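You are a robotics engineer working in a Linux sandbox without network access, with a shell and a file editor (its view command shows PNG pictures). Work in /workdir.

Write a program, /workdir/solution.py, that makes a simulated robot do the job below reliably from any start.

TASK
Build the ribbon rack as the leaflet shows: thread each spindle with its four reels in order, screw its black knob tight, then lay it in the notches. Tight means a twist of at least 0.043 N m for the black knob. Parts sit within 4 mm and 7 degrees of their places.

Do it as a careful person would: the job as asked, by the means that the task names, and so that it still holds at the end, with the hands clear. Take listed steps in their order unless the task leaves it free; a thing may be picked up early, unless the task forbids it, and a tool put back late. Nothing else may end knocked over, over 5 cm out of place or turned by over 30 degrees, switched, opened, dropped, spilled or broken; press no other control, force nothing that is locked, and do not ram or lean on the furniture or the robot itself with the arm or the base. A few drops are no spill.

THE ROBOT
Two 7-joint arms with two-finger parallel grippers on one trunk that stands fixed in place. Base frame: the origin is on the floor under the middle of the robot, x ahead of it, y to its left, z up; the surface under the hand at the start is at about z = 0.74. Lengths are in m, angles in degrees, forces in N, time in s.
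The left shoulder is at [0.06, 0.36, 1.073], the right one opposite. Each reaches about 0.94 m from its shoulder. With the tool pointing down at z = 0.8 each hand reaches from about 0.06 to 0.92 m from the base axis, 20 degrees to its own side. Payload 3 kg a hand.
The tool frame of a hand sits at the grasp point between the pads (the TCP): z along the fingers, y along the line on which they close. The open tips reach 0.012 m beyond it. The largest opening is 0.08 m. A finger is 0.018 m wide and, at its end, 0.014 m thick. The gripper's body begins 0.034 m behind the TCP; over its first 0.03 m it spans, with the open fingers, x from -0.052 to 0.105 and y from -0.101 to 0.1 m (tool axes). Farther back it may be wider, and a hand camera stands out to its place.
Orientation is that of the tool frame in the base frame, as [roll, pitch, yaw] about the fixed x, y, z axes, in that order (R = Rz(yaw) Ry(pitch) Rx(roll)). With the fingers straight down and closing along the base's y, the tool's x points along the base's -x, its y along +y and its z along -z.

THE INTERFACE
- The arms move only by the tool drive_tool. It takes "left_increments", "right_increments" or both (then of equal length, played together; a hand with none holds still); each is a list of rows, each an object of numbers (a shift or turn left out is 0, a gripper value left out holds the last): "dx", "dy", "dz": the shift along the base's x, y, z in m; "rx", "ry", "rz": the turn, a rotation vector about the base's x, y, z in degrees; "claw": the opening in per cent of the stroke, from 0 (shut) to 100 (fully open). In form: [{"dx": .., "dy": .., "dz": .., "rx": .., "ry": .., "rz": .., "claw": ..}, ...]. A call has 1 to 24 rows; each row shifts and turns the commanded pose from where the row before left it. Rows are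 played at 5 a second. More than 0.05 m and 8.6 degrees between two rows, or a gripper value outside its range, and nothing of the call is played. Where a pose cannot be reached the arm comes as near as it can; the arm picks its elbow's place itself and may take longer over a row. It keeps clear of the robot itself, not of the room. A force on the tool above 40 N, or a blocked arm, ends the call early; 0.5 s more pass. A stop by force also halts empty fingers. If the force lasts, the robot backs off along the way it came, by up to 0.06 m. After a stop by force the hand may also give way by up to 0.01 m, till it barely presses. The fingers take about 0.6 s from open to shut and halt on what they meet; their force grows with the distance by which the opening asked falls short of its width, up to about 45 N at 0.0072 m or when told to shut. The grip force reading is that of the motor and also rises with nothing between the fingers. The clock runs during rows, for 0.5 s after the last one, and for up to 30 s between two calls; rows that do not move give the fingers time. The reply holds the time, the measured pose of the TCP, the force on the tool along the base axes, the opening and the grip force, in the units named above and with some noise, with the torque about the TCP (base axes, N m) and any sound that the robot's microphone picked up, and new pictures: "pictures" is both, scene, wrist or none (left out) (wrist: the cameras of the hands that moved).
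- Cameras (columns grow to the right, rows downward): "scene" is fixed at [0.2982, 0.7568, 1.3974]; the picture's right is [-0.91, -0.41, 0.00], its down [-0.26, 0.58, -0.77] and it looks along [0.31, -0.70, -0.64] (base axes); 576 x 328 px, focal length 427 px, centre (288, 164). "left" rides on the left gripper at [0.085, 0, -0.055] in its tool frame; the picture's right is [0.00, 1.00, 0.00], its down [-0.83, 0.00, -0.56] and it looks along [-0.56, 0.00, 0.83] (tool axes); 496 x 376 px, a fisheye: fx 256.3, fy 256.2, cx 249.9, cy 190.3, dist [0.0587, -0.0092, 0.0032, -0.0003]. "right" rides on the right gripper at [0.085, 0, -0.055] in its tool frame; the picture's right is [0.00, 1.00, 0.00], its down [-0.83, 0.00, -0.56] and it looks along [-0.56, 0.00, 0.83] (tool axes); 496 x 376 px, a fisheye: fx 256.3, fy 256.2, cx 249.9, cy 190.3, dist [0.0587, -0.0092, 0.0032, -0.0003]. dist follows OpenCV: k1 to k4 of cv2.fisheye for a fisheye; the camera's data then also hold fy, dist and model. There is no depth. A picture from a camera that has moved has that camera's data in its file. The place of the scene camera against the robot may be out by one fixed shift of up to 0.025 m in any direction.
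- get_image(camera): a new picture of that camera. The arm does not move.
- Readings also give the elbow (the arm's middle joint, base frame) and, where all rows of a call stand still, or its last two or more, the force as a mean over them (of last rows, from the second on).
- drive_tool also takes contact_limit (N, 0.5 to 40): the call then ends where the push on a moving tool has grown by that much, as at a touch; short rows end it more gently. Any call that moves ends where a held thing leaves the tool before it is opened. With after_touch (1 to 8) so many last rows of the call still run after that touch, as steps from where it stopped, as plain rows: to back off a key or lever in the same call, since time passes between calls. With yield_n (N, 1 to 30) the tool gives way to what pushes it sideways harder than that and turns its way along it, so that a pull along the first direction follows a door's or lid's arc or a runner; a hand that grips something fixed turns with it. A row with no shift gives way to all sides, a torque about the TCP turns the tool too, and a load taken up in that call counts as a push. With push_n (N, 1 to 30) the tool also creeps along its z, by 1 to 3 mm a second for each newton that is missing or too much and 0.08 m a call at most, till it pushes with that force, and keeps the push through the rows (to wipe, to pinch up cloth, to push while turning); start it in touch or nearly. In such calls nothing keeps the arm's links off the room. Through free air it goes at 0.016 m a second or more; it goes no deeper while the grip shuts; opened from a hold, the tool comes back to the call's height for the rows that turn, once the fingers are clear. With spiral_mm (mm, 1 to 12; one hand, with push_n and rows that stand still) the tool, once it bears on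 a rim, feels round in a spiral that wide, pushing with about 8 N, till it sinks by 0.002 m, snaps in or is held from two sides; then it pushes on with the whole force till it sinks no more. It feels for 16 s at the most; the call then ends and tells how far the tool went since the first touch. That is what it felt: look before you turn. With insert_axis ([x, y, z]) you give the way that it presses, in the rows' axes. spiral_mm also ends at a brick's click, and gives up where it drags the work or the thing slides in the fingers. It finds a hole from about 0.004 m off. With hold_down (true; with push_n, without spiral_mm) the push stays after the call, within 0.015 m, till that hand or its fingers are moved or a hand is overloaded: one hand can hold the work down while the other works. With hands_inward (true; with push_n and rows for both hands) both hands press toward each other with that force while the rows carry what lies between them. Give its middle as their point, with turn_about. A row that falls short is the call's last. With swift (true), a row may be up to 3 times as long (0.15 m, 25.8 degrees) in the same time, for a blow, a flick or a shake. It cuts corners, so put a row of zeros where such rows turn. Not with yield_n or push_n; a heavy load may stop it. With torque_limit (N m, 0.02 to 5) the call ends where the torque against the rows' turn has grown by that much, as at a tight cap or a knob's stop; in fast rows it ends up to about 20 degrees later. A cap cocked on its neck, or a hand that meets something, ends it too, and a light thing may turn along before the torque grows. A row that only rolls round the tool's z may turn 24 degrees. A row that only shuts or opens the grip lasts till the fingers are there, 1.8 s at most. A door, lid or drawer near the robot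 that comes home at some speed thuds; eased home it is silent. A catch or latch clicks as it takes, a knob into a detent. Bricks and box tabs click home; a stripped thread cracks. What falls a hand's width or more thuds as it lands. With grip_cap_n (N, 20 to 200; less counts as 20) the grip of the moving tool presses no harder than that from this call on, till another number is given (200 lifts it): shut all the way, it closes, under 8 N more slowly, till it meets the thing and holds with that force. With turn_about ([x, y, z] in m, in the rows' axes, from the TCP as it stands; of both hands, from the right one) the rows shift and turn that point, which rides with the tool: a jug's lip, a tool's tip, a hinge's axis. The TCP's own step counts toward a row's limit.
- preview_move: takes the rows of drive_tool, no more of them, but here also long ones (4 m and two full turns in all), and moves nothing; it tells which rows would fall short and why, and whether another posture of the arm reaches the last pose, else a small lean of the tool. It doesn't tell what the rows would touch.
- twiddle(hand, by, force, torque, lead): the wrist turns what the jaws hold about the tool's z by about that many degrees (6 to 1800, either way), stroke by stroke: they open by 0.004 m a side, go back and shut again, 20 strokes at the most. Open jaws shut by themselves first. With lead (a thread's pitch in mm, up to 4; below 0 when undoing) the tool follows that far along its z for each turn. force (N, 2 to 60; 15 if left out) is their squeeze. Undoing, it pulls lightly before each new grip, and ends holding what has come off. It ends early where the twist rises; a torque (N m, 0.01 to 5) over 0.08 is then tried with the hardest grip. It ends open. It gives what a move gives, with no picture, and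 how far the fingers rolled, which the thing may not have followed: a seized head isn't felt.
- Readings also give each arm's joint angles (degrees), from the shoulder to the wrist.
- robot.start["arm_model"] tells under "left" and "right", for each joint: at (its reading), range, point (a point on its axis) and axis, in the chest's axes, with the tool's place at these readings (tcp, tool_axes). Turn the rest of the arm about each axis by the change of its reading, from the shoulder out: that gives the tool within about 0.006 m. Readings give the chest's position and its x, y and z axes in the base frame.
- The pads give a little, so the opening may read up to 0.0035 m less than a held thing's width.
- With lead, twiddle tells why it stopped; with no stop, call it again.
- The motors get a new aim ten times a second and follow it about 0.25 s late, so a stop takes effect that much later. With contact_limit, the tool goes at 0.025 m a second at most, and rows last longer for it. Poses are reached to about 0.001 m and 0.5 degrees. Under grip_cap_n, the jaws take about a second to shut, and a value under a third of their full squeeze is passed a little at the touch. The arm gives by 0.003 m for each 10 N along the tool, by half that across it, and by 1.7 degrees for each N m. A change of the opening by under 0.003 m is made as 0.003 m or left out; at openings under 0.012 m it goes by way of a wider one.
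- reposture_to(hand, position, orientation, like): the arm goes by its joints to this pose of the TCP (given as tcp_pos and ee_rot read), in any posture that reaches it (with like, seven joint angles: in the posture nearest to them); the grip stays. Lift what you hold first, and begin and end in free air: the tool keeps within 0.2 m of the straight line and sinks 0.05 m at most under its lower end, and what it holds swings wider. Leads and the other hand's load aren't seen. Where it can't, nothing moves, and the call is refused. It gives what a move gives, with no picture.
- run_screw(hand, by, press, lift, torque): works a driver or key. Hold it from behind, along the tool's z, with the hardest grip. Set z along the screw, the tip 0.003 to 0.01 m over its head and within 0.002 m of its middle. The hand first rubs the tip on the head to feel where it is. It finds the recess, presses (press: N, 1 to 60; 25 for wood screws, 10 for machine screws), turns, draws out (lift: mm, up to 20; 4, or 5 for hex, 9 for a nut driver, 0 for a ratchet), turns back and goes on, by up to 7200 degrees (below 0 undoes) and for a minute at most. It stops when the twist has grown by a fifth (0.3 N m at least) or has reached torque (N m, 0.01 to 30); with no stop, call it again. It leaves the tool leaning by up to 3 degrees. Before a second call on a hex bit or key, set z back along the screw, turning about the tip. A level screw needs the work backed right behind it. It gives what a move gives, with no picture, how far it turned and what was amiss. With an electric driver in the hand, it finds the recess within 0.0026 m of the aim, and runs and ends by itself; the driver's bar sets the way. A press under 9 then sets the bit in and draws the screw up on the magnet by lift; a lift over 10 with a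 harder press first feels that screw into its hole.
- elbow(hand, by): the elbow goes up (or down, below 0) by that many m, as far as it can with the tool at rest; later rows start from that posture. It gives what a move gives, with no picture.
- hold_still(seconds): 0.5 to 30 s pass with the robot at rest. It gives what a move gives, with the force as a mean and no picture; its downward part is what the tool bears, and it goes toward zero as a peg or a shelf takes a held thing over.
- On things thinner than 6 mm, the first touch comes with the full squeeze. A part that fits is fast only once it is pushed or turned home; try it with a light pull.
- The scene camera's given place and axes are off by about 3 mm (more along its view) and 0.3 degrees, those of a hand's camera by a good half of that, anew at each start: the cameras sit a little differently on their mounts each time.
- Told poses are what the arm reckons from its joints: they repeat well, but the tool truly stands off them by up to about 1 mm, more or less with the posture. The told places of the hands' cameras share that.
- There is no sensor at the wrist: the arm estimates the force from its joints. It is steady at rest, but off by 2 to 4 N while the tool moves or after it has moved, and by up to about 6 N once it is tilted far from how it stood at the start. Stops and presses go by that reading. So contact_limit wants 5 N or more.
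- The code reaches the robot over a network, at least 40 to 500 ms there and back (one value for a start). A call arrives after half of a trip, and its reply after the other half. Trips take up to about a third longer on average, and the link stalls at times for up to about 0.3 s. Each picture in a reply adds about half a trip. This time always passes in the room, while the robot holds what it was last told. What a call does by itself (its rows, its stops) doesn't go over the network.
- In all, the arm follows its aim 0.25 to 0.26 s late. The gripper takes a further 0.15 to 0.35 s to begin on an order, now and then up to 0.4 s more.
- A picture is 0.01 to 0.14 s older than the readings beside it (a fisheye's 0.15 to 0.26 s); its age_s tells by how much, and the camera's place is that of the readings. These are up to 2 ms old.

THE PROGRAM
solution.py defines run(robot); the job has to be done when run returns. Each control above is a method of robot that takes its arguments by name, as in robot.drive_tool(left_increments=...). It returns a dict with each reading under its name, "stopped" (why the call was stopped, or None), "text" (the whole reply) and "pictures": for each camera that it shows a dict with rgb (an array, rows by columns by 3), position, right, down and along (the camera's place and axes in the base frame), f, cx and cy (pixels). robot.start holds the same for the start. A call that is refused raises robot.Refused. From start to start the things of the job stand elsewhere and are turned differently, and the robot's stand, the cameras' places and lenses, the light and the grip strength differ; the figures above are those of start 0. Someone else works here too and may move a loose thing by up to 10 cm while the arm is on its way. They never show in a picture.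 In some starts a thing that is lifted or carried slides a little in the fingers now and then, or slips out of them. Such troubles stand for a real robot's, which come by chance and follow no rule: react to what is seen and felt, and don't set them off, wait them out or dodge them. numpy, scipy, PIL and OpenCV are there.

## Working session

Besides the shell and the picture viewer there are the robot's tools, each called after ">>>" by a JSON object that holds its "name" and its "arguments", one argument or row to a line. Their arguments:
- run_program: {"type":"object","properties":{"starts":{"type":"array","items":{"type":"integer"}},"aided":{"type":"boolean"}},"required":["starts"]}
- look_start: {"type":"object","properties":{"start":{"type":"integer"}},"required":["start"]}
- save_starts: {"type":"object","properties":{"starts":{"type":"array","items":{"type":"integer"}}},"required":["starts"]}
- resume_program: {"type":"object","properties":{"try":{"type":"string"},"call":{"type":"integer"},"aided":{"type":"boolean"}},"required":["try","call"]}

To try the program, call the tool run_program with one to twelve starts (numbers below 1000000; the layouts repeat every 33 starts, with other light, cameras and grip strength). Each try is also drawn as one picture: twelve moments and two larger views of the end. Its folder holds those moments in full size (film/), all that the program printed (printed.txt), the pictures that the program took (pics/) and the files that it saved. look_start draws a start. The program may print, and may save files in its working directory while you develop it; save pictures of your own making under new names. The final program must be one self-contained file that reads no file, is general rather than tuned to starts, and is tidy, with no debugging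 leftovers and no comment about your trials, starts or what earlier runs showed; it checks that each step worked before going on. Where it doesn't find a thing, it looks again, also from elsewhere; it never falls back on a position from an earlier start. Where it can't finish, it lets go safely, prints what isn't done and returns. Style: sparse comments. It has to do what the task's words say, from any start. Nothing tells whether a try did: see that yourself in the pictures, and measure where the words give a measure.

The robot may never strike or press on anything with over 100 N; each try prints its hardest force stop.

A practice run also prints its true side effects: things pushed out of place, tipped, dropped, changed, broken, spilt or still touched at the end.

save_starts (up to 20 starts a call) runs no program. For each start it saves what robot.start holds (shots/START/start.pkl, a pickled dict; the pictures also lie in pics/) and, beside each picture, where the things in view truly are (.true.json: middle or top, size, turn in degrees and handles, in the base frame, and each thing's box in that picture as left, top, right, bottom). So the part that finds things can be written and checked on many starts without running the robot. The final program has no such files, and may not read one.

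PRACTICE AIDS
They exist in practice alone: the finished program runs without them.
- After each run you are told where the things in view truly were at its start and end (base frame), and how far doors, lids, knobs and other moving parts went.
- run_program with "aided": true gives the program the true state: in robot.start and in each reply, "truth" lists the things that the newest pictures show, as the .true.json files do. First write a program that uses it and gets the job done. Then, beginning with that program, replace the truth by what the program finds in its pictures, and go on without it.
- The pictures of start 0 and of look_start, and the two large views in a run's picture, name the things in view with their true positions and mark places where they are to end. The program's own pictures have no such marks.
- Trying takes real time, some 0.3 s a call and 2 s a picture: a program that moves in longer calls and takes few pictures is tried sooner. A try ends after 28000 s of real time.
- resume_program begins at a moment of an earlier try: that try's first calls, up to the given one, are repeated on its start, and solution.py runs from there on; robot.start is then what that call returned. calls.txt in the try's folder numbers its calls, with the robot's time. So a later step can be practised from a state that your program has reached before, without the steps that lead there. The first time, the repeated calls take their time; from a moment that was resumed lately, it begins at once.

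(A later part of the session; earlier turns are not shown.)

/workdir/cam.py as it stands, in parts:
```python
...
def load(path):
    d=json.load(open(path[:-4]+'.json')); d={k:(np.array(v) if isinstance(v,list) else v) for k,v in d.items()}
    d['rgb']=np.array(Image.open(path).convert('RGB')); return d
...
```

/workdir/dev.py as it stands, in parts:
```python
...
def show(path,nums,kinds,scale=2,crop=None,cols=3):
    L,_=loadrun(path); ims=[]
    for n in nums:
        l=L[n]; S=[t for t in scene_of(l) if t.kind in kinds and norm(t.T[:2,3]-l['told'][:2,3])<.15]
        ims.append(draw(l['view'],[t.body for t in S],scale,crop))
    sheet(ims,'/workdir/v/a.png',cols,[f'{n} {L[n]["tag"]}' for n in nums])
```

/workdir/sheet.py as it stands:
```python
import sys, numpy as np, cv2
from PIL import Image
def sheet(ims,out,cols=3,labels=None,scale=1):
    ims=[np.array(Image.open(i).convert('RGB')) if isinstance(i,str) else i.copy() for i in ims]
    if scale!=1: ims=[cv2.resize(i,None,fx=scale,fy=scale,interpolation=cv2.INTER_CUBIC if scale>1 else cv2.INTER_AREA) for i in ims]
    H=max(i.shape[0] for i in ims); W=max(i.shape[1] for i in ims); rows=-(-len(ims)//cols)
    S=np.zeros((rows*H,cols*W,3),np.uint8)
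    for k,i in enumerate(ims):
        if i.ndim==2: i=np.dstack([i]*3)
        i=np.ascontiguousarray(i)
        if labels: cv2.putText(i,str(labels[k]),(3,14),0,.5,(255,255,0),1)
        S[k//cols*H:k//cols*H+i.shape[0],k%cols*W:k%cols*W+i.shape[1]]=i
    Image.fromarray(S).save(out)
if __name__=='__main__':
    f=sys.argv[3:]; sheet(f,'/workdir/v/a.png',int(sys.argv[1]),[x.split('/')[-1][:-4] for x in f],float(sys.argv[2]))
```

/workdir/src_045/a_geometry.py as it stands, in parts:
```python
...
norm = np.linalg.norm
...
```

```bash
cd /workdir && cat src/e_arm.py src/f_plan.py
```

```text
# ---------------------------------------------------------------- the arms

class Trouble(Exception):
    pass


DOWN = np.diag([-1., 1., -1.])


def attitude(yaw, lean=(0, 0)):
    """Fingers down, the camera looking toward yaw, the fingers then leant toward (x, y) in degrees."""
    return rot([lean[1], -lean[0], 0]) @ rot(UP * yaw) @ DOWN


def yaw_and_lean(R):
    z = R[:, 2]
    lean = unit(z[:2]) * np.degrees(np.arctan2(norm(z[:2]), -z[2]))
    return bearing((attitude(0, lean).T @ R)[:, 0] * [1, -1, 1]), lean


def row(shift=(0, 0, 0), turn=(0, 0, 0)):
    return dict(zip(('dx', 'dy', 'dz', 'rx', 'ry', 'rz'), map(float, [*shift, *turn])))


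def claw(width):
    return {'claw': float(np.clip(width / .0008, 0, 100))}


class Arm:
    def __init__(self, robot, readings, name):
        self.robot, self.readings, self.name = robot, readings, name
        self.side = 1 if name == 'left' else -1
        self.shoulder = readings['chest position'] + readings['arm_model'][name]['point'][0] @ np.array(readings['chest axes'])
        self.home = pose((.52, .66 * self.side, 1.), attitude(0))
        self.camera = Camera()
        self.load = self.grasp = self.grip = None  # the thing held, its pose in the tool's frame and the grip on it
        self.snags = []  # the poses on the way to which the arm has met something

    def read(self, key):
        return np.array(self.readings[f'{self.name}_{key}'])

    @property
    def told(self):
        return pose(self.read('tcp_pos'), Rotation.from_euler('xyz', self.read('ee_rot'), degrees=True).as_matrix())

    @property
    def tool(self):
        return pose(self.camera.offset) @ self.told

    @property
    def width(self):
        return float(self.read('gripper_width'))

    def links(self, poses):
        """With the elbow up: the wrist's middle from the shoulder, the forearm's axis and the way from wrist to flange."""
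        z = poses[..., :3, 2]
        flange = poses[..., :3, 3] - .207 * z - self.shoulder
        forearm = unit(flange * FLAT)
        for _ in range(3):
            out = unit(forearm - z * (forearm * z).sum(-1, keepdims=True))
            wrist = flange - .088 * out
            span = norm(wrist, axis=-1)
            dip = np.arccos(np.clip((span ** 2 + .0476) / (.7856 * span), -1, 1)) + .2116 - np.arcsin(wrist[..., 2] / span)
            forearm = unit(wrist * FLAT) * np.cos(dip)[..., None] - UP * np.sin(dip)[..., None]
        return wrist, forearm, out

    def posture(self, poses):
        """How far the arm is stretched, and the wrist's three angles, the last from mid range."""
        x, z = poses[..., :3, 0], poses[..., :3, 2]
        wrist, forearm, out = self.links(poses)
        twist = np.arccos(np.clip((unit(np.cross(forearm, z)) * unit(np.cross(UP, wrist))).sum(-1), -1, 1))
        bend = np.arccos(np.clip((forearm * z).sum(-1), -1, 1))
        roll = np.arctan2((np.cross(out, x) * z).sum(-1), -(out * x).sum(-1))
        return norm(wrist, axis=-1), np.degrees(twist), np.degrees(bend), wrap(np.degrees(roll) * self.side + 45)

    def strain(self, poses):
        """How awkward each pose is; infinite where it is out of reach."""
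        stretch, twist, bend, roll = self.posture(poses)
        cost = np.maximum(stretch - .69, 0) * 60 + (twist / 60) ** 2 * 15 / (bend + 1) + (roll / 150) ** 6 + abs(roll) * .001
        return np.where((stretch < .716) & (twist < 95) & (bend > 6 + twist / 5) & (abs(roll) < 152), cost, np.inf)

    def snags_near(self, poses):
        return sum((norm((poses - T)[:, :3, 3], axis=1) < .07) & (abs(poses - T).max((1, 2)) < .3) for T in self.snags)

    def headroom(self, T):
        """How far a pose can be raised within reach."""
        rises = np.arange(0, .5, .005)
        return rises[self.posture(np.array([raised(T, rise) for rise in rises]))[0] < .716].max(initial=0)

    def between(self, start, goal, step=.04):
        """Poses on the straight way to a goal, turning the way that keeps the wrist in its range."""
        ends = []
        for T in (start, goal):
            yaw, lean = yaw_and_lean(T[:3, :3])
            near = bearing(T[:3, 3] - self.shoulder) + (self.posture(T)[3] - 45) * self.side
            ends.append(np.r_[T[:3, 3], near + wrap(yaw - near), lean])
        change = ends[1] - ends[0]
        count = int(max(norm(change[:3]) / step, (abs(change[3]) + norm(change[4:])) / 8)) + 1
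        return [pose(s[:3], attitude(s[3], s[4:])) for s in np.linspace(*ends, count + 1)[1:]]

    def drive(self, rows, **options):
        for i in range(0, len(rows), 24):
            try:
                reply = self.robot.drive_tool(**{f'{self.name}_increments': rows[i:i + 24]}, **options)
            except self.robot.Refused as refusal:
                raise Trouble(f'a move was refused: {refusal}')
            self.readings.update(reply)
            if self.load:
                self.load.T = self.tool @ self.grasp
                if self.width < self.grip.girth - .004 or 'left the tool' in (reply['stopped'] or ''):
                    thing, self.load = self.load, None
                    thing.lost = True
                    raise Trouble(f'the {thing.name} slipped out')
            if reply['stopped']:
                return reply['stopped']

    def rows(self, goals, step=.04):
        rows, now = [], self.tool
        for goal in goals:
            for T in self.between(now, goal, step):
                rows.append(row(T[:3, 3] - now[:3, 3], rotvec(T[:3, :3] @ now[:3, :3].T)))
                now = T
            rows.append(row())
        return rows

    def miss(self, goal):
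        """The distance from a pose, a degree counting as a millimetre."""
        return max(norm(goal[:3, 3] - self.tool[:3, 3]), norm(rotvec(goal[:3, :3] @ self.tool[:3, :3].T)) / 1000)

    def move(self, *goals, within=.004, step=.04, width=None):
        for _ in range(4):
            rows = self.rows(goals, step)
            rows[-1].update(claw(width) if width else {})
            stopped = self.drive(rows)
            if stopped:
                self.snags.append(goals[-1])
                raise Trouble(f'the {self.name} arm stopped: {stopped}')
            goals = goals[-1:]
            if self.miss(goals[0]) < within:
                return
        if self.miss(goals[0]) > max(within, .0015):
            raise Trouble(f'the {self.name} arm fell short')

    def straighten(self, where):
        """If the elbow has drifted aside, goes to a pose in free air and brings it back up there."""
        joints = self.read('joint angles')
        if abs(joints[2]) > 28:
            self.move(where, within=.05)
            swing, roll = -bearing(self.links(self.tool)[0]) * self.side, self.posture(self.tool)[3] - 45
            like = [float(angle) for angle in (swing, 25, 0, joints[3], 0, joints[5], roll)]
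            with contextlib.suppress(self.robot.Refused):
                self.readings.update(self.robot.reposture_to(
                    hand=self.name, position=self.read('tcp_pos').tolist(), orientation=self.read('ee_rot').tolist(), like=like))

    def feel(self, goal, force=8):
        """Goes slowly toward a pose until it touches; gives the way that was left."""
        self.drive(self.rows([goal], .01), contact_limit=force)
        return norm(goal[:3, 3] - self.tool[:3, 3])

    def jaws(self, *widths):
        if self.drive([claw(width) for width in widths]):
            self.drive([claw(widths[-1])])

    def look(self):
        self.drive([row()])
        reply = self.robot.get_image(camera=self.name)
        self.readings.update(reply)
        return View(self.camera, reply['pictures'][self.name], self.told, self.width, [self.load.body] if self.load else [])


# ---------------------------------------------------------------- things and grips

# boxes round the hand by their corners, for y > 0; the first two ride with the finger
HAND = np.array([[(-10.5, 0, -5), (10.5, 15, 12)], [(-10.5, 0, -34), (10.5, 27, -5)], [(-24, 0, -50), (24, 102, -34)],
                 [(-33, 0, -110), (33, 102, -50)], [(-54, 0, -110), (0, 21, -42)], [(30, 0, -110), (100, 18, -44)],
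                 [(100, 0, -110), (113, 18, -52)], [(-55, 0, -260), (55, 55, -110)]]) / 1000
LIMB = np.array([(0, 0), (.08, 0), (.16, 0), (0, .075), (.08, .065), (.16, .05)])  # the forearm: back from the wrist, and inward
ROUND = np.array([pose(R=rot(UP * a)) for a in range(0, 360, 10)])
ANGLES = (0, 10, -10, 20, -20, 30, 38, 45, 52, -35, -45, -55)


def hand_boxes(width):
    boxes = HAND.copy()
    boxes[:2, :, 1] += width / 2
    return boxes


def fill(boxes, count):
    """Points through the boxes and their mirror images."""
    steps = np.array(list(itertools.product(np.linspace(0, 1, count), repeat=3)))
    points = (boxes[:, :1] + (boxes[:, 1:] - boxes[:, :1]) * steps).reshape(-1, 3)
    return np.vstack([points, points * [1, -1, 1]])


def distance(boxes, T, points):
    """From the boxes at a pose, and their mirror images, to the nearest of the points."""
    local = apply(inv(T), points)[:, None]
    local[..., 1] = abs(local[..., 1])
    return (np.maximum(np.maximum(boxes[:, 0] - local, local - boxes[:, 1]), 0) ** 2).sum(-1).min(initial=1) ** .5


class Grip:
    """A tool pose in a part's frame, the part's width there and how much the grip is disliked."""

    def __init__(self, girth, T, cost=0):
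        self.girth, self.T, self.cost = girth, T, cost
        self.opening = min(girth * 1.1 + .016, .08)

    def turned(self, turn):
        return Grip(self.girth, turn @ self.T, self.cost)


def grip_at(girth, height, angle, shift=0, back=0, turn=0):
    """A grip near a part's axis, the fingers swung by angle from the top about their closing line."""
    T = pose(R=rot(UP * turn)) @ pose((shift, 0, height), rot(Y * angle) @ DOWN) @ pose(-UP * back)
    return Grip(girth, T, 20 * abs(shift) + 200 * back)


def by_faces(length):
    """Grips on the two ends of a round part that lies on its side."""
    return [Grip(length, grip_at(0, length / 2, 90, back=.004).T @ pose(R=rot(UP * a)), 1) for a in (90, -90)]


def by_edges(along, lean, turn):
    """A grip across the height of a cheek that lies flat, the fingertips just short of its lower face."""
    low, reach = TAB * (along != 0), .012 * heading(lean)[0] + .0105 * abs(heading(lean)[1])
    R = rot(UP * lean) @ rot(Y * -90) @ rot(UP * turn)
    return Grip(.07 - low, pose((reach - .0035, along, .035 + low / 2), R), 1 + abs(lean) / 10 + (along == 0))


BY_KNOB = grip_at(.029, SHOULDER + .023, 0)
BY_REELS = [Grip(.049, grip_at(0, COLLAR + 2 * REEL, 90 + a, shift=.006).T @ pose(R=rot(UP * turn)), turn / 400 + abs(a) / 20)
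            for a in (0, 15, -15) for turn in (0, 180)]
BY_TAB = [grip_at(.009, .014, 180 + a, s, turn=90) for a in (0, 30, -30, 45, -45) for s in (0, .03, -.03)]
BY_EDGES = [by_edges(*way) for way in itertools.product((.048, -.048, 0), (0, 18, -18, 35, -35), (90, -90))]


class Thing:
    def __init__(self, kind, T):
        self.kind, self.T = kind, T
        self.name = kind + ' reel' * (kind in REELS)
        self.core, self.parts = SHAPES[kind], {}  # parts: the things mounted on it, with their seats
        self.long = kind in ('cheek', 'spindle')  # it can go from hand to hand
        self.lost = self.tight = False
        self.turns, self.tilts, grips = ROUND, [0], []  # the poses that look alike, and the ways it can rest
        if kind == 'cheek':
            self.turns, self.tilts = ROUND[::18], [0, 90, 180]
            grips = [grip_at(.009, .058, a, s, turn=90) for a in ANGLES for s in (0, .016, -.016, .05, -.05)] + BY_EDGES + BY_TAB
        elif kind == 'spindle':
            self.tilts = [0, 96.3]
            grips = [grip_at(.01, .11, a) for a in ANGLES] + [grip_at(.035, .007, a) for a in (96, -96, 120, -115)]
            grips += [grip_at(.01, .05, a, back=.004) for a in (96, -96, 120, -115)]
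        elif kind == 'knob':
            self.tilts = [0, 90, 180]
            grips = [grip_at(.029, .022, a, back=b) for a in ANGLES for b in (0, .005, .01)]
            grips += [grip_at(.029, .022, -38, back=.01), grip_at(.029, .015, -128, back=.003), grip_at(.029, .016, 180)]
            grips += [grip_at(.029, .024, a, back=.002) for a in (90, -90, 72, -72, 108, -108)] + by_faces(.031)
        elif kind in REELS:
            self.turns, self.tilts = np.vstack([ROUND, pose(UP * REEL, rot(Y * 180)) @ ROUND]), [0, 90]
            grips = [grip_at(.049, .016, a, back=b) for a in ANGLES for b in (0, .004, .009)]
            grips += [grip_at(.049, .012, a, back=.002) for a in (90, 72, 108)] + by_faces(REEL)
        self.grips = [grip for grip in grips if distance(HAND[2:], grip.T, self.points) > .004]

    @property
    def pieces(self):
        pieces, level = list(self.core), self.kind == 'spindle' and abs(self.T[2, 2]) < .5
        for (part, seat), slide in zip(self.parts.items(), SPREAD):
            pieces += [p.moved(raised(seat, slide * level)) for p in part.pieces]
        return pieces

    @property
    def body(self):
        return self.pieces, self.T

    @property
    def points(self):
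        return np.vstack([p.cloud for p in self.pieces if p.tint != 'white' and (p.tint != 'table' or p is self.core[0])])

    @property
    def cloud(self):
        return apply(self.T, self.points)

    @property
    def upright(self):
        return (self.T @ self.turns)[:, 2, 2].max() > .99

    @property
    def plain(self):
        """Whether it looks the same from all sides."""
        return abs(self.T[2, 2]) > .99 and self.kind not in ('base', 'block', 'cheek')

    def resting(self, tilt):
        T = pose(R=rot(Y * tilt))
        corners = apply(T, np.vstack([p.points for p in self.pieces]))
        return pose(UP * (TABLE - corners[:, 2].min()) - (corners.min(0) + corners.max(0)) * FLAT / 2) @ T


def above_table(boxes, poses):
    return (poses[:, 2, :3] @ fill(boxes, 2).T).min(1) + poses[:, 2, 3] > TABLE + .0005


def ground(points, bodies):
    """The height of what stands at each point's place, seen from above."""
    eye = np.array([.7, 0, 50])
    rays = unit(points.reshape(-1, 3) - eye)
    return np.maximum(eye[2] + cast(eye, rays, bodies)[0] * rays[:, 2], TABLE).reshape(points.shape[:-1])


def room(arm, poses, width, points, load=None):
    """The gap between the hand, with its forearm and its load, and the points, at each pose; none if it meets the table."""
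    boxes = hand_boxes(width)
    if load:
        cloud = apply(arm.grasp, load.points)
        boxes = np.vstack([boxes, [[cloud.min(0) * [1, 0, 1], np.maximum(cloud.max(0), cloud.min(0) * [1, -1, 1])]]])
    gaps = above_table(boxes, poses).astype(float)
    wrist, forearm, out = arm.links(poses)
    inward = np.cross(poses[:, :3, 2], out) * arm.side
    for k in np.flatnonzero(gaps):
        near = points[norm(points - poses[k, :3, 3], axis=1) < .2 + .25 * norm(poses[k, :2, 2])]
        limb = arm.shoulder + wrist[k] + LIMB @ [-forearm[k], inward[k]]
        gaps[k] = min(distance(boxes, poses[k], near), norm(near[:, None] - limb, axis=-1).min(initial=1) - .062)
    return gaps


def cheapest(arm, poses, width, points, bound=np.inf):
    """The cost and index of the best pose for the hand to come down to."""
    lean = np.degrees(np.arccos(np.clip(-poses[:, 2, 2], -1, 1)))
    snags = arm.snags_near(poses)
    costs = arm.strain(poses) + (lean / 25) ** 2 + lean / 40 + (poses[:, 2, 1] / .07) ** 2 + 10 * snags
    costs[(lean > 57) | (snags > 1) | ~above_table(hand_boxes(width), poses)] = np.inf
    best = bound, None
    for k in np.argsort(costs):
        if costs[k] >= best[0]:
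            break
        way = np.array([raised(poses[k], h) for h in ((0, .025, .05, .08) if lean[k] > 5 else (0,))])
        gap = room(arm, way, width, points).min()
        if gap > .004:
            best = min(best, (costs[k] + (max(.025 - gap, 0) / .01) ** 2, k), key=lambda b: b[0])
    return best if best[1] is not None else (np.inf, None)


def meeting(giver, held, taker, grip):
    """The cost and the giver's tool pose for holding a thing out so that the taker can get a grip on it."""
    relative = inv(held.T) @ grip.T
    if not -.5 < relative[2, 2] < .7:
        return np.inf, None
    boxes, points = hand_boxes(grip.opening), fill(hand_boxes(held.opening), 6)
    gap = min(distance(boxes, relative @ pose(-UP * back), points) for back in (0, .03))
    up, across = -unit(UP + relative[:3, 2]), unit(relative[:3, 2] - UP)
    level = pose(R=np.array([across, np.cross(up, across), up])) @ pose(-relative[:3, 3])
    places = [pose((x, .04, .965), rot(UP * (90 * giver.side + turn))) for x in (.62, .68) for turn in range(-30, 31, 15)]
    poses = np.array(places) @ level
    costs = giver.strain(poses) + taker.strain(poses @ relative) + (max(.025 - gap, 0) / .01) ** 2 + 10 * abs(poses[:, 2, 1])
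    return costs.min() if gap > .004 else np.inf, poses[costs.argmin()]
```

```bash
cd /workdir && cat hooks.py; echo ------; cat t35.py; echo ------; cat t36.py; echo ------; cat dev.py; echo -----; cat tr.sh
```

```text
import pickle as _pk, time as _time, traceback as _tb, functools as _ft
_LOG=[]; _R=[None]
np.set_printoptions(precision=4,suppress=True,linewidth=200)
def _who(n=3): return '/'.join([f.name for f in _tb.extract_stack()[:-2] if f.name[0] not in '<_' and f.name not in('run','build','step')][-n:])
_look=Arm.look
def _logged(self,*a):
    v=_look(self,*a); r=self.readings; _R[0]=r
    _LOG.append(dict(tag=_who(),hand=self.name,told=v.told,width=v.width,truth=r.get('truth'),time=r['time'],joints=self.read('joint angles'),
        pic={k:x for k,x in r['pictures'][self.name].items() if k!='rgb'},png=cv2.imencode('.png',r['pictures'][self.name]['rgb'])[1],mount=self.camera.mount,offset=self.camera.offset,
        things=[(t.kind,t.T,[(p.tint,p.points) for p in t.pieces[len(t.core):]],t.lost) for t in _J[0].things],held=self.load and _J[0].things.index(self.load)))
    v.number=len(_LOG)-1
    return v
Arm.look=_logged
_J=[None]; _init=Handling.__init__
class _Spy:
    def __init__(s,r): s.r=r; s.n=0
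    def __getattr__(s,k):
        f=getattr(s.r,k)
        if not callable(f) or k=='Refused': return f
        def g(**kw):
            o=f(**kw); s.n+=1
            x=[l for l in o['text'].split('\n') if l.startswith('heard') or ('stopped' in l and 'as much as was asked' not in l)]
            if x: print(f'   [{s.n}] {k} {_who()}',x)
            return o
        return g
def _i(self,robot): _J[0]=self; _S[0]=_Spy(robot); _init(self,_S[0])
_S=[None]; Handling.__init__=_i
def _err(thing):
    T=[t for t in (_R[0].get('truth') or []) if thing.kind in t['name'].split() and not (thing.kind=='cheek' and 'block' in t['name'])]
    if not T: return ''
    c=apply(thing.T,UP*{'base':.007,'block':.008,'cheek':.035,'spindle':.067,'knob':.0155}.get(thing.kind,.012))
    t=min(T,key=lambda t:norm(t['centre']-c)); return 'err %s'%((c-t['centre'])*1e3).round(1)
_fit=fit; _Q=[None]; _QQ=[]; _LT=[0]
def fit(*a,**k):
    r=_fit(*a,**k); _LT[0]=((r[0][:3,3]-a[1][:3,3])*1e3).round(1); _Q[0]='q %.2f'%r[1]; _QQ.append(r[1]); return r
def _trace(name,after):
    f=getattr(Job,name)
    def g(self,*a,**k):
        r=f(self,*a,**k); m=after(self,r,*a)
        if m: print(f'[{_S[0].n}] #{len(_LOG)-1} t{self.arms[0].readings["time"]:.0f} {name}',m)
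        return r
    setattr(Job,name,g)
_exp=Handling.expect
def _e(self,thing,view):
    b=thing.T
    try: _exp(self,thing,view)
    finally: print(f'    #{view.number} {_who(2)} {thing.kind} {_Q[0]} moved {((thing.T[:3,3]-b[:3,3])*1e3).round(1)} {_err(thing)}')
Handling.expect=_e
_cg=Handling.check_grasp
def _c(self,arm,view):
    b=arm.grasp; t=arm.load; n0=len(_QQ)
    try: _cg(self,arm,view)
    finally: print(f'    #{view.number} grasp {t.kind} q {max(_QQ[n0:]):.2f} moved {((arm.grasp[:3,3]-b[:3,3])*1e3).round(1)} {rotvec(arm.grasp[:3,:3]@b[:3,:3].T).round(1)} {_err(t)}')
Handling.check_grasp=_c
_trace('pick',lambda s,r,arm,t,g:f'{t.kind} {arm.name} lean {norm(yaw_and_lean(arm.tool[:3,:3])[1]):.0f} cost {g.cost:.1f} w {arm.width}')
_trace('hand_over',lambda s,r,*a:'done')
_trace('lower',lambda s,r,arm,goal,*a:f'{arm.load.kind} at {arm.load.T[:3,3]} dz {(arm.load.T[2,3]-goal[2,3])*1e3:.1f} F {arm.read("force")} {_err(arm.load)}')
_trace('stays',lambda s,r,arm,t:f'{r} {_Q[0]} {_LT[0]} '+str([(x['name'][:5],x['centre']) for x in _R[0].get('truth') or [] if norm(np.array(x['centre'][:2])-t.T[:2,3])<.01 and 'reel' not in x['name']]))
_trace('seated',lambda s,r,t,*a:f'{t.kind} {r} {_Q[0]}')
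_trace('knob_height',lambda s,r,*a:f'{r*1e3:.2f} {_Q[0]}')
_trace('search',lambda s,r,t,*a:f'{t.kind} lost {t.lost} {t.T[:3,3]} tilt {np.degrees(np.arccos(np.clip(t.T[2,2],-1,1))):.0f} {_err(t)}' if s.surveys>1 or t.lost else '')
_trace('choose',lambda s,r,t,*a:f'{t.kind} lost' if t.lost and s.surveys==1 else '')
_trace('take_stock',lambda s,r:f'leaflet {s.things[-1].T[:3,3]} {bearing(s.things[-1].T[:3,0]):.0f}')
_le=Arm.straighten
def _l(a,w):
    b=a.read('joint angles'); n=_S[0].n; _le(a,w)
    if _S[0].n>n: print(f'    [{n}] elbow {b[:3]} -> {a.read("joint angles")[:3]}', 'stopped-big' if abs(b[2])>60 else '')
Arm.straighten=_l
_st=Job.stroke
def _s(arm,*a):
    F=[]; d=arm.drive
    def dd(*b,**k):
        o=d(*b,**k); F.append(float(arm.read('force')[2])); return o
    arm.drive=dd
    try: r=_st(arm,*a)
    finally: del arm.drive
    a=F; T=_R[0].get('truth') or []
    near=lambda k:min([t for t in T if k in t['name']],key=lambda t:norm(t['centre']-arm.tool[:3,3]),default={'centre':0,'yaw':0})
    print(f'    [{_S[0].n}] stroke',a,'knob',near('knob')['centre'],near('knob')['yaw'],'spindle',near('spindle')['yaw'],'j7',arm.read('joint angles')[6]); return r
Job.stroke=staticmethod(_s)
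_run=run
def run(robot):
    try: _run(robot)
    finally:
        _pk.dump(_LOG,open('log.pkl','wb')); print('cpu',_time.process_time(),'calls',_S[0].n); print(' '*3000)
_trace('shove',lambda s,r,a,t,w:f'{t.kind} {w[0][:3,3]} -> {w[-1][:3,3]}')
------
from dev import *
out=[]
runs=[d[5:-8] for d in sorted(glob.glob('runs/0[234]*/log.pkl')) if d[5:8] in ('024','031','035','036','045','021')][int(sys.argv[1])::2]
for r in runs:
    try: L,_=loadrun(r)
    except Exception as e: print(r,e); continue
    for n,l in enumerate(L):
        if l['held'] is None or 'hover' not in l['tag'] or 'hover' in L[n-1]['tag'] or not l['truth']: continue
        S=scene_of(l); t=S[l['held']]; v=l['view']; v.camera.mount=l['mount']; v.camera.offset=l['offset']
        mid=UP*{'cheek':.035,'spindle':.067,'knob':.0155}.get(t.kind,.012)
        tr=[x for x in l['truth'] if kind(x)==t.kind]
        if not tr: continue
        c=min((np.array(x['centre']) for x in tr),key=lambda c:norm(c-apply(t.T,mid)))
        oth=[x.body for x in S if x is not t and not x.lost and x.kind!='leaflet' and apart(x.T,t.T)<.3]
        res={'none':(t.T,0)}
        for name,slack,frame in (('free',(.003,.0005,.004,.3,2,.5),v.tool),('grav',(0,0,.004,0,0,0),None),('tight',(.0003,.0003,.004,.3,2,.5),v.tool)):
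            best=(-1,None)
            for drop in (0,.005,.01,.016):
                T,q=fit(t.pieces,raised(t.T,-drop),[v],slack,frame,oth)
                if q>best[0]+.03: best=q,T
                if best[0]>.8: break
            res[name]=best[1],best[0]
        k='reel' if t.kind in REELS else t.kind+'+'*(len(t.core)>len(SHAPES[t.kind]))
        out.append((r,n,k,norm(yaw_and_lean(v.tool[:3,:3])[1]),L[n-1]['tag'],{a:((apply(T,mid)-c)@v.tool[:3,:3]*1e3,q,rotvec(v.tool[:3,:3].T@T[:3,:3]@t.T[:3,:3].T@v.tool[:3,:3])) for a,(T,q) in res.items()}))
pickle.dump(out,open(f'/tmp/g{sys.argv[1]}.pkl','wb'))
------
import pickle,numpy as np
np.set_printoptions(precision=2,suppress=True,linewidth=160)
O=sum((pickle.load(open(f'/tmp/g{i}.pkl','rb')) for i in (0,1)),[])
for k in ('cheek','reel','knob','spindle','spindle+'):
  for h in (0,1):
    A=[o for o in O if o[2]==k and ('hand_over' in o[4])==h]
    if not A: continue
    print(k,'handed'*h,len(A))
    for a in A[0][5]:
        E=np.array([o[5][a][0] for o in A]); q=np.array([o[5][a][1] for o in A])
        print('   %-5s'%a,'mean',E.mean(0),'p90',np.percentile(abs(E),90,0),'max',abs(E).max(0),'q',np.percentile(q,[0,10,50]))
------
import glob, pickle, sys, time
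exec(''.join(open(f).read() for f in sorted(glob.glob('/workdir/src/[a-z]_*.py'))))
from sheet import sheet
np.set_printoptions(precision=4,suppress=True,linewidth=160)
def kind(t):
    w=t['name'].split()
    return w[0] if w[-1]=='reel' else w[-1]
def tpose(t): return pose([*t['centre'][:2],t['foot_top_z'][0]],rot([0,0,t['yaw']]))
def load13(s):
    L=[l for l in pickle.load(open(f'/workdir/runs/013_start{s}/log.pkl','rb')) if 'pic' in l]
    for l in L: l['truth']=[t for t in l['truth'] if kind(t) in SHAPES and kind(t)!='leaflet']
    cams={'left':Camera(),'right':Camera()}
    for l in L: l['view']=View(cams[l['hand']],l['pic'],pose(l['p'],l['R']),l['width'])
    return L,cams
def draw(view,bodies,scale=2,crop=None,reach=3,others=()):
    im=cv2.resize(np.uint8(view.rgb),None,fx=scale,fy=scale,interpolation=cv2.INTER_CUBIC)
    allp=[]
    for k,(pieces,T) in enumerate(bodies):
        P,N,I=view.outline(pieces,T,[b for j,b in enumerate(bodies) if j!=k]+list(others))
        if not len(P): continue
        px=view.project(apply(T,P)); sh,pl=view.edges(px,N,I,reach); allp.append(px)
        for p,n,s,q in zip(px,N,sh,pl):
            a=((p+.5)*scale-.5); b=((p+n*s+.5)*scale-.5)
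            cv2.circle(im,tuple(int(x*16) for x in a),12,(0,255,0) if q>.2 else (255,0,255),-1,cv2.LINE_AA,4)
            if q>.2: cv2.line(im,tuple(int(x*16) for x in a),tuple(int(x*16) for x in b),(255,0,0),1,cv2.LINE_AA,4)
    if crop and allp:
        c=np.vstack(allp); c=(c.min(0)+c.max(0))/2*scale
        im=cv2.getRectSubPix(im,(crop,crop),(float(round(c[0]))+.5*(1-crop%2),float(round(c[1]))+.5*(1-crop%2)))
    return im
def cal13(s):
    L,cams=load13(s); M=pickle.load(open('/workdir/mounts13.pkl','rb'))
    for h in cams: cams[h].mount=M[s,h][0]; cams[h].offset=UP*M[s,h][1]
    return L,cams
def loadrun(path,calibrated=True):
    L=pickle.load(open(f'/workdir/runs/{path}/log.pkl','rb'))
    cams={'left':Camera(),'right':Camera()}
    for l in L:
        l['pic']['rgb']=cv2.imdecode(l['png'],-1); l['view']=View(cams[l['hand']],l['pic'],l['told'],l['width'])
        l['all']=l['truth'] or []; l['truth']=[t for t in l['all'] if kind(t) in SHAPES and kind(t)!='leaflet']
        if calibrated: cams[l['hand']].mount=l['mount']; cams[l['hand']].offset=l['offset']
    return L,cams
def scene_of(l):
    out=[]
    for k,T,ex,lost in l['things']:
        t=Thing(k,T); t.core=t.core+[Piece(a,b) for a,b in ex]; t.lost=lost; out.append(t)
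    return out
def show(path,nums,kinds,scale=2,crop=None,cols=3):
    L,_=loadrun(path); ims=[]
    for n in nums:
        l=L[n]; S=[t for t in scene_of(l) if t.kind in kinds and norm(t.T[:2,3]-l['told'][:2,3])<.15]
        ims.append(draw(l['view'],[t.body for t in S],scale,crop))
    sheet(ims,'/workdir/v/a.png',cols,[f'{n} {L[n]["tag"]}' for n in nums])
-----
# compact trouble listing: tr.sh RUN starts...
r=$1; shift
for s in "$@"; do echo == $s $(python3 rep.py $r $s | tail -1 | sed -E 's/ +/ /g'); grep -E "Trouble|search|shove|stopped in|Not done" runs/${r}_start$s/printed.txt | sed -E 's/ +/ /g; s/lost False//; s/the commanded pose.*//; s/^\[[0-9]+\] (#[0-9]+) t[0-9]+/\1/; s/ err.*//; s/Trouble: //; s/drive_tool travel.move.drive//; s/: the held thing left the tool//' | cut -c1-90 | awk '{k=$0; sub(/^#[0-9]+/,"",k)} !(k in s){s[k]; print}' | tr '\n' '|'; echo; done
```

```bash
cd /workdir && python3 t36.py; echo; grep -n -i "cheek" runs/045_start94/printed.txt | head -40; echo; grep -n -i "cheek" runs/045_start91/printed.txt | head -70
```

```text
cheek  70
   none  mean [-0.57  0.36  0.2 ] p90 [1.33 0.85 0.65] max [3.49 1.45 6.28] q [0. 0. 0.]
   free  mean [-0.77  0.35  1.41] p90 [1.52 0.85 2.27] max [3.85 1.41 9.74] q [0.73 0.89 0.92]
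   grav  mean [-0.57  0.36  0.9 ] p90 [1.32 0.85 1.69] max [3.48 1.44 6.14] q [0.6  0.86 0.92]
   tight mean [-0.6   0.35  1.09] p90 [1.31 0.84 1.96] max [3.48 1.42 6.04] q [0.59 0.87 0.92]
cheek handed 9
   none  mean [-0.39  0.01 -0.22] p90 [1.19 0.78 0.99] max [1.72 1.02 1.13] q [0. 0. 0.]
   free  mean [-1.03  0.3   0.45] p90 [1.48 0.86 0.88] max [2.3  0.95 1.19] q [0.82 0.82 0.91]
   grav  mean [-0.28  0.01  0.84] p90 [0.87 0.78 3.62] max [ 1.69  1.02 12.6 ] q [0.37 0.5  0.79]
   tight mean [-0.57  0.26 -0.21] p90 [1.32 0.9  1.07] max [1.89 0.9  1.11] q [0.82 0.84 0.9 ]
reel  269
   none  mean [0.08 0.28 0.04] p90 [1.16 0.85 0.6 ] max [2.03 1.27 1.5 ] q [0. 0. 0.]
   free  mean [ 0.71  0.27 -0.22] p90 [1.5  0.82 0.78] max [2.19 1.27 2.18] q [0.35 0.91 0.94]
   grav  mean [0.08 0.28 0.12] p90 [1.16 0.86 0.59] max [2.86 1.27 1.3 ] q [0.34 0.85 0.91]
   tight mean [0.2  0.28 0.06] p90 [1.08 0.85 0.57] max [2.08 1.25 1.09] q [0.35 0.86 0.92]
knob  79
   none  mean [-0.01  0.22 -0.01] p90 [1.08 0.97 0.6 ] max [3.88 1.36 2.56] q [0. 0. 0.]
   free  mean [-0.67  0.24  0.51] p90 [1.46 0.97 1.12] max [4.58 1.38 4.05] q [0.52 0.88 0.94]
   grav  mean [-0.01  0.22  0.13] p90 [1.11 0.97 0.66] max [3.89 1.36 1.05] q [0.31 0.81 0.92]
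   tight mean [-0.12  0.23  0.2 ] p90 [1.01 0.97 0.75] max [3.88 1.39 2.1 ] q [0.31 0.84 0.93]
spindle  62
   none  mean [-0.01  0.13  0.05] p90 [0.91 0.61 0.5 ] max [1.55 1.17 0.8 ] q [0. 0. 0.]
   free  mean [-0.29  0.14  0.32] p90 [1.12 0.53 0.95] max [1.97 1.29 1.6 ] q [0.82 0.89 0.92]
   grav  mean [-0.01  0.13  0.09] p90 [0.91 0.61 0.59] max [1.55 1.17 1.12] q [0.78 0.87 0.91]
   tight mean [-0.03  0.14  0.15] p90 [0.88 0.57 0.75] max [1.45 1.28 1.46] q [0.82 0.88 0.92]
spindle handed 3
   none  mean [-0.05 -0.34  1.02] p90 [0.35 0.55 1.25] max [0.37 0.61 1.33] q [0. 0. 0.]
   free  mean [-0.37 -0.11  0.54] p90 [0.76 0.35 1.13] max [0.87 0.41 1.29] q [0.9  0.91 0.92]
   grav  mean [-0.08 -0.34  0.35] p90 [0.3  0.55 0.76] max [0.3  0.61 0.85] q [0.86 0.87 0.9 ]
   tight mean [-0.02 -0.13  0.25] p90 [0.38 0.37 0.72] max [0.41 0.43 0.84] q [0.9  0.91 0.92]
spindle+  14
   none  mean [-0.67  0.28 -1.17] p90 [2.39 0.77 1.7 ] max [4.01 1.5  2.06] q [0. 0. 0.]
   free  mean [-0.82  0.37 -0.17] p90 [1.8  0.76 0.96] max [2.39 1.07 1.95] q [0.59 0.6  0.69]
   grav  mean [-0.68  0.28  0.28] p90 [2.25 0.77 1.81] max [4.25 1.49 3.96] q [0.21 0.27 0.42]
   tight mean [-0.78  0.34  0.05] p90 [2.14 0.87 1.55] max [2.62 1.02 2.02] q [0.34 0.54 0.67]
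spindle+ handed 47
   none  mean [-3.17  0.07 -2.09] p90 [4.05 0.64 2.79] max [7.99 0.89 7.15] q [0. 0. 0.]
   free  mean [-0.25  0.21 -0.21] p90 [0.95 0.83 1.3 ] max [2.15 1.04 1.83] q [0.55 0.58 0.64]
   grav  mean [-3.16  0.12  2.52] p90 [4.05 0.68 3.62] max [7.97 2.2  4.8 ] q [0.19 0.23 0.27]
   tight mean [-3.24  0.13  1.21] p90 [4.26 0.74 1.94] max [7.96 0.87 3.32] q [0.27 0.37 0.46]

2:    #14 g/pick cheek q 0.88 moved [0.6 0.9 0. ] err [ 0.2 -0.  -0.2]
3:[67] #15 t117 pick cheek left lean 0 cost 0.0 w 0.0091
4:    #16 grasp cheek q 0.89 moved [-0.2 -0.1  2.1] [0.  0.5 0.1] err [ 0.  -1.9 -1.5]
6:[75] #16 t127 lower cheek at [0.6896 0.0322 0.7443] dz -1.7 F [1.6 0.1 3.6] err [ 0.7 -1.6 -1.7]
7:[79] #17 t131 seated cheek True q 0.75
8:    #18 g/pick cheek q 0.92 moved [0.8 1.1 0. ] err [ 0.6  0.2 -0.2]
9:[88] #19 t142 pick cheek left lean 0 cost 1.0 w 0.0091
10:    #20 grasp cheek q 0.88 moved [-2.3  0.1  0.4] [ 0.  -0.2 -0. ] err [ 0.  -3.1 -0.9]
12:    #21 grasp cheek q 0.88 moved [-0.4 -0.   1.3] [ 0.   0.1 -0. ] err [ 0.6 -2.7 -2. ]
14:    #22 grasp cheek q 0.88 moved [-0.2 -0.   1. ] [ 0.   0.1 -0. ] err [-0.2 -3.8 -3.6]
16:Trouble: the cheek catches on its way down.
19:    #30 grasp cheek q 0.85 moved [-0.3  0.  -0.1] [-0.   0.1  0.1] err [ 0.2 -4.  -3.4]
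21:    #31 grasp cheek q 0.88 moved [ 0.1 -0.1  0.6] [ 0.1  0.1 -0. ] err [ 0.7 -4.2 -3.6]
23:    #32 grasp cheek q 0.87 moved [-0.4  0.   1.7] [-0.  -0.4  0. ] err [-0.1 -3.5 -5.8]
25:[167] #32 t239 lower cheek at [0.5751 0.0565 0.7482] dz 2.2 F [0.3 1.1 1. ] err [-0.2 -3.5 -5.8]
26:[171] #33 t243 seated cheek True q 0.75
186:[857] #147 t1310 seated cheek True q 0.62
187:[857] #147 t1310 seated cheek True q 0.44
197:[890] #154 t1391 seated cheek True q 0.60
198:[890] #154 t1391 seated cheek True q 0.42

2:    #14 g/pick cheek q 0.78 moved [0.5 0.7 0. ] err [ 0.1  0.4 -0.2]
3:[65] #15 t137 pick cheek left lean 0 cost 0.0 w 0.009
4:    #16 grasp cheek q 0.93 moved [0.  0.  0.9] [-0.   0.5  0. ] err [ 0.5  0.9 -0.9]
6:    #17 grasp cheek q 0.92 moved [0.5 0.  0.2] [-0.   0.6  0. ] err [ 0.9  0.4 -0.9]
8:    #18 grasp cheek q 0.91 moved [ 0.7  0.  -0.1] [-0.   0.6 -0. ] err [ 0.4 -0.  -0.6]
10:Trouble: the cheek catches on its way down.
11:    #26 grasp cheek q 0.91 moved [ 0.6  0.  -0. ] [-0.   0.6 -0. ] err [ 1.4  0.9 -0.8]
13:    #27 grasp cheek q 0.90 moved [ 0.3  0.  -0.2] [-0.   0.3 -0. ] err [ 0.9 -0.  -0.8]
15:[133] #27 t235 lower cheek at [0.6898 0.1068 0.745 ] dz -1.0 F [2.2 0.  3.2] err [ 0.9  0.8 -1. ]
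16:[137] #28 t239 seated cheek True q 0.96
17:    #29 g/pick cheek q 0.93 moved [0.3 0.6 0. ] err [ 0.8  0.4 -0.2]
18:[149] #30 t255 pick cheek left lean 0 cost 1.0 w 0.009
19:    #31 grasp cheek q 0.93 moved [-0.1  0.   0.3] [-0.  -0.8  0. ] err [ 0.4 -0.4 -0.4]
21:[154] #31 t262 lower cheek at [0.6834 0.2249 0.7462] dz 0.2 F [-1.7  0.   4.8] err [ 0.3 -0.1 -0.8]
22:[158] #32 t267 seated cheek True q 0.95
172:[750] #125 t1321 seated cheek True q 0.83
173:[750] #125 t1321 seated cheek True q 0.65
```

```bash
cd /workdir && cat > t37.py <<'E'
import pickle,numpy as np
np.set_printoptions(precision=1,suppress=True,linewidth=200)
O=sum((pickle.load(open(f'/tmp/g{i}.pkl','rb')) for i in (0,1)),[])
for o in O:
    if o[2]!='spindle+' and (abs(o[5]['none'][0]).max()>2.0 or abs(o[5]['free'][0]).max()>2.9):
        print(o[0],o[1],o[2],'lean %.0f'%o[3],o[4][-22:],' | '.join(f'{a} {e} {q:.2f} r{r[1]:.1f}' for a,(e,q,r) in o[5].items()))
E
python3 t37.py
python3 - <<'E'
import pickle,numpy as np
L=pickle.load(open('/workdir/runs/045_start91/log.pkl','rb'))
for n in (14,15,16,17,18,26,27,28):
    l=L[n]
    c=min((t for t in l['truth'] if 'cheek' in t['name'] and 'block' not in t['name']),key=lambda t:np.linalg.norm(t['centre']-l['told'][:3,3]))
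    print(n,l['tag'],l['told'][:3,3].round(4),c['centre'],c['foot_top_z'],round(c['foot_top_z'][1]-c['foot_top_z'][0],4),c['yaw'])
print([ (t['centre'],t['yaw']) for t in L[28]['truth'] if 'base' in t['name']])
E
```

```text
035_start62 20 cheek lean 0 lift/g/pick none [-1.9  0.8  0.4] 0.00 r-0.0 | free [-1.1  0.8  3.1] 0.90 r1.2 | grav [-2.   0.8  2. ] 0.84 r-0.0 | tight [-1.4  0.8  3.2] 0.91 r1.2
036_start62 140 reel lean 20 lift/g/pick none [ 2.  -0.2 -1.3] 0.00 r-0.0 | free [ 2.  0. -1.] 0.95 r0.6 | grav [ 2.1 -0.2 -1.2] 0.94 r-0.0 | tight [ 2.1 -0.1 -1.1] 0.95 r0.6
045_start94 20 cheek lean 0 lift/g/pick none [-0.9  0.6  0.5] 0.00 r-0.0 | free [-3.1  0.6  0.9] 0.88 r-0.2 | grav [-0.9  0.6  1.5] 0.87 r-0.0 | tight [-1.1  0.6  3.2] 0.85 r-0.5
045_start94 30 cheek lean 0 survey none [-3.5  1.1  3.5] 0.00 r-0.0 | free [-3.9  1.1  3.4] 0.85 r0.1 | grav [-3.5  1.1  4. ] 0.86 r-0.0 | tight [-3.5  1.1  3.3] 0.85 r0.0
031_start42 96 reel lean 35 lift/g/pick none [ 2.  -0.3 -1.1] 0.00 r-0.0 | free [-0.3 -0.4  2.2] 0.86 r0.0 | grav [ 2.9 -0.3  0.1] 0.54 r-0.0 | tight [ 2.  -0.2 -0.6] 0.88 r-0.1
035_start61 56 cheek lean 0 lift/g/pick none [-0.5 -0.6  6.3] 0.00 r-0.0 | free [ 2.4 -0.4  9.7] 0.73 r-1.4 | grav [-0.5 -0.6  6.1] 0.60 r-0.0 | tight [-0.4 -0.6  6. ] 0.59 r0.2
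035_start61 224 knob lean 38 lift/g/pick none [-3.  -0.5 -1.3] 0.00 r0.0 | free [-1.5 -0.4  1.3] 0.85 r0.1 | grav [-1.2 -0.5  1. ] 0.85 r0.0 | tight [-2.9 -0.5  2.1] 0.78 r0.3
036_start69 130 knob lean 0 lift/g/pick none [ 3.9 -0.2 -2.6] 0.00 r-0.0 | free [-4.6  0.4  4.1] 0.73 r1.8 | grav [ 3.9 -0.2  0.4] 0.31 r-0.0 | tight [ 3.9 -0.1  0.5] 0.31 r-0.1
14 lift/g/pick [0.7586 0.3604 0.851 ] [0.759, 0.36, 0.783] [0.747, 0.818] 0.071 -90.0
15 lift/g/pick [0.7592 0.3602 0.8069] [0.759, 0.36, 0.783] [0.748, 0.818] 0.07 -91.0
16 g/lower/hover [0.6892 0.1078 0.8531] [0.689, 0.107, 0.829] [0.794, 0.864] 0.07 -86.0
17 g/lower/hover [0.6895 0.1072 0.8533] [0.689, 0.107, 0.829] [0.794, 0.865] 0.071 -86.0
18 g/lower/hover [0.6891 0.1079 0.8545] [0.689, 0.108, 0.83] [0.795, 0.866] 0.071 -86.0
26 g/lower/hover [0.6891 0.1078 0.8543] [0.688, 0.107, 0.83] [0.795, 0.866] 0.071 -86.0
27 g/lower/hover [0.6895 0.1079 0.8541] [0.689, 0.108, 0.83] [0.795, 0.866] 0.071 -86.0
28 put_cheek/let_go [0.6878 0.1059 0.8607] [0.689, 0.107, 0.781] [0.746, 0.816] 0.07 -86.0
[([0.686, 0.166, 0.747], -86.0)]
```

```bash
cd /workdir && python3 - <<'E'
from dev import *
show('045_start94',[19,20,32,33],('cheek','base'),scale=1.5,cols=2)
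E
sed -n 1,40p runs/045_start91/calls.txt | tail -3; awk 'NR>=64 && NR<=90' runs/045_start91/calls.txt | cut -c1-200
```

```text
38 63.9 s drive_tool
39 64.2 s get_image
40 67.3 s drive_tool
64 136.8 s drive_tool
65 137.1 s get_image
66 140.7 s drive_tool
67 142.1 s drive_tool
68 143.1 s drive_tool
69 143.4 s get_image
70 145.0 s drive_tool
71 146.2 s drive_tool
72 147.4 s drive_tool
73 148.6 s drive_tool
74 150.0 s drive_tool
75 151.2 s drive_tool
76 152.8 s drive_tool
77 153.9 s drive_tool
78 154.2 s get_image
79 155.8 s drive_tool
80 157.0 s drive_tool
81 158.5 s drive_tool
82 159.6 s drive_tool
83 161.2 s drive_tool
84 162.3 s drive_tool
85 162.6 s get_image
86 164.3 s drive_tool
87 165.5 s drive_tool
88 166.7 s drive_tool
89 167.9 s drive_tool
90 169.3 s drive_tool
```

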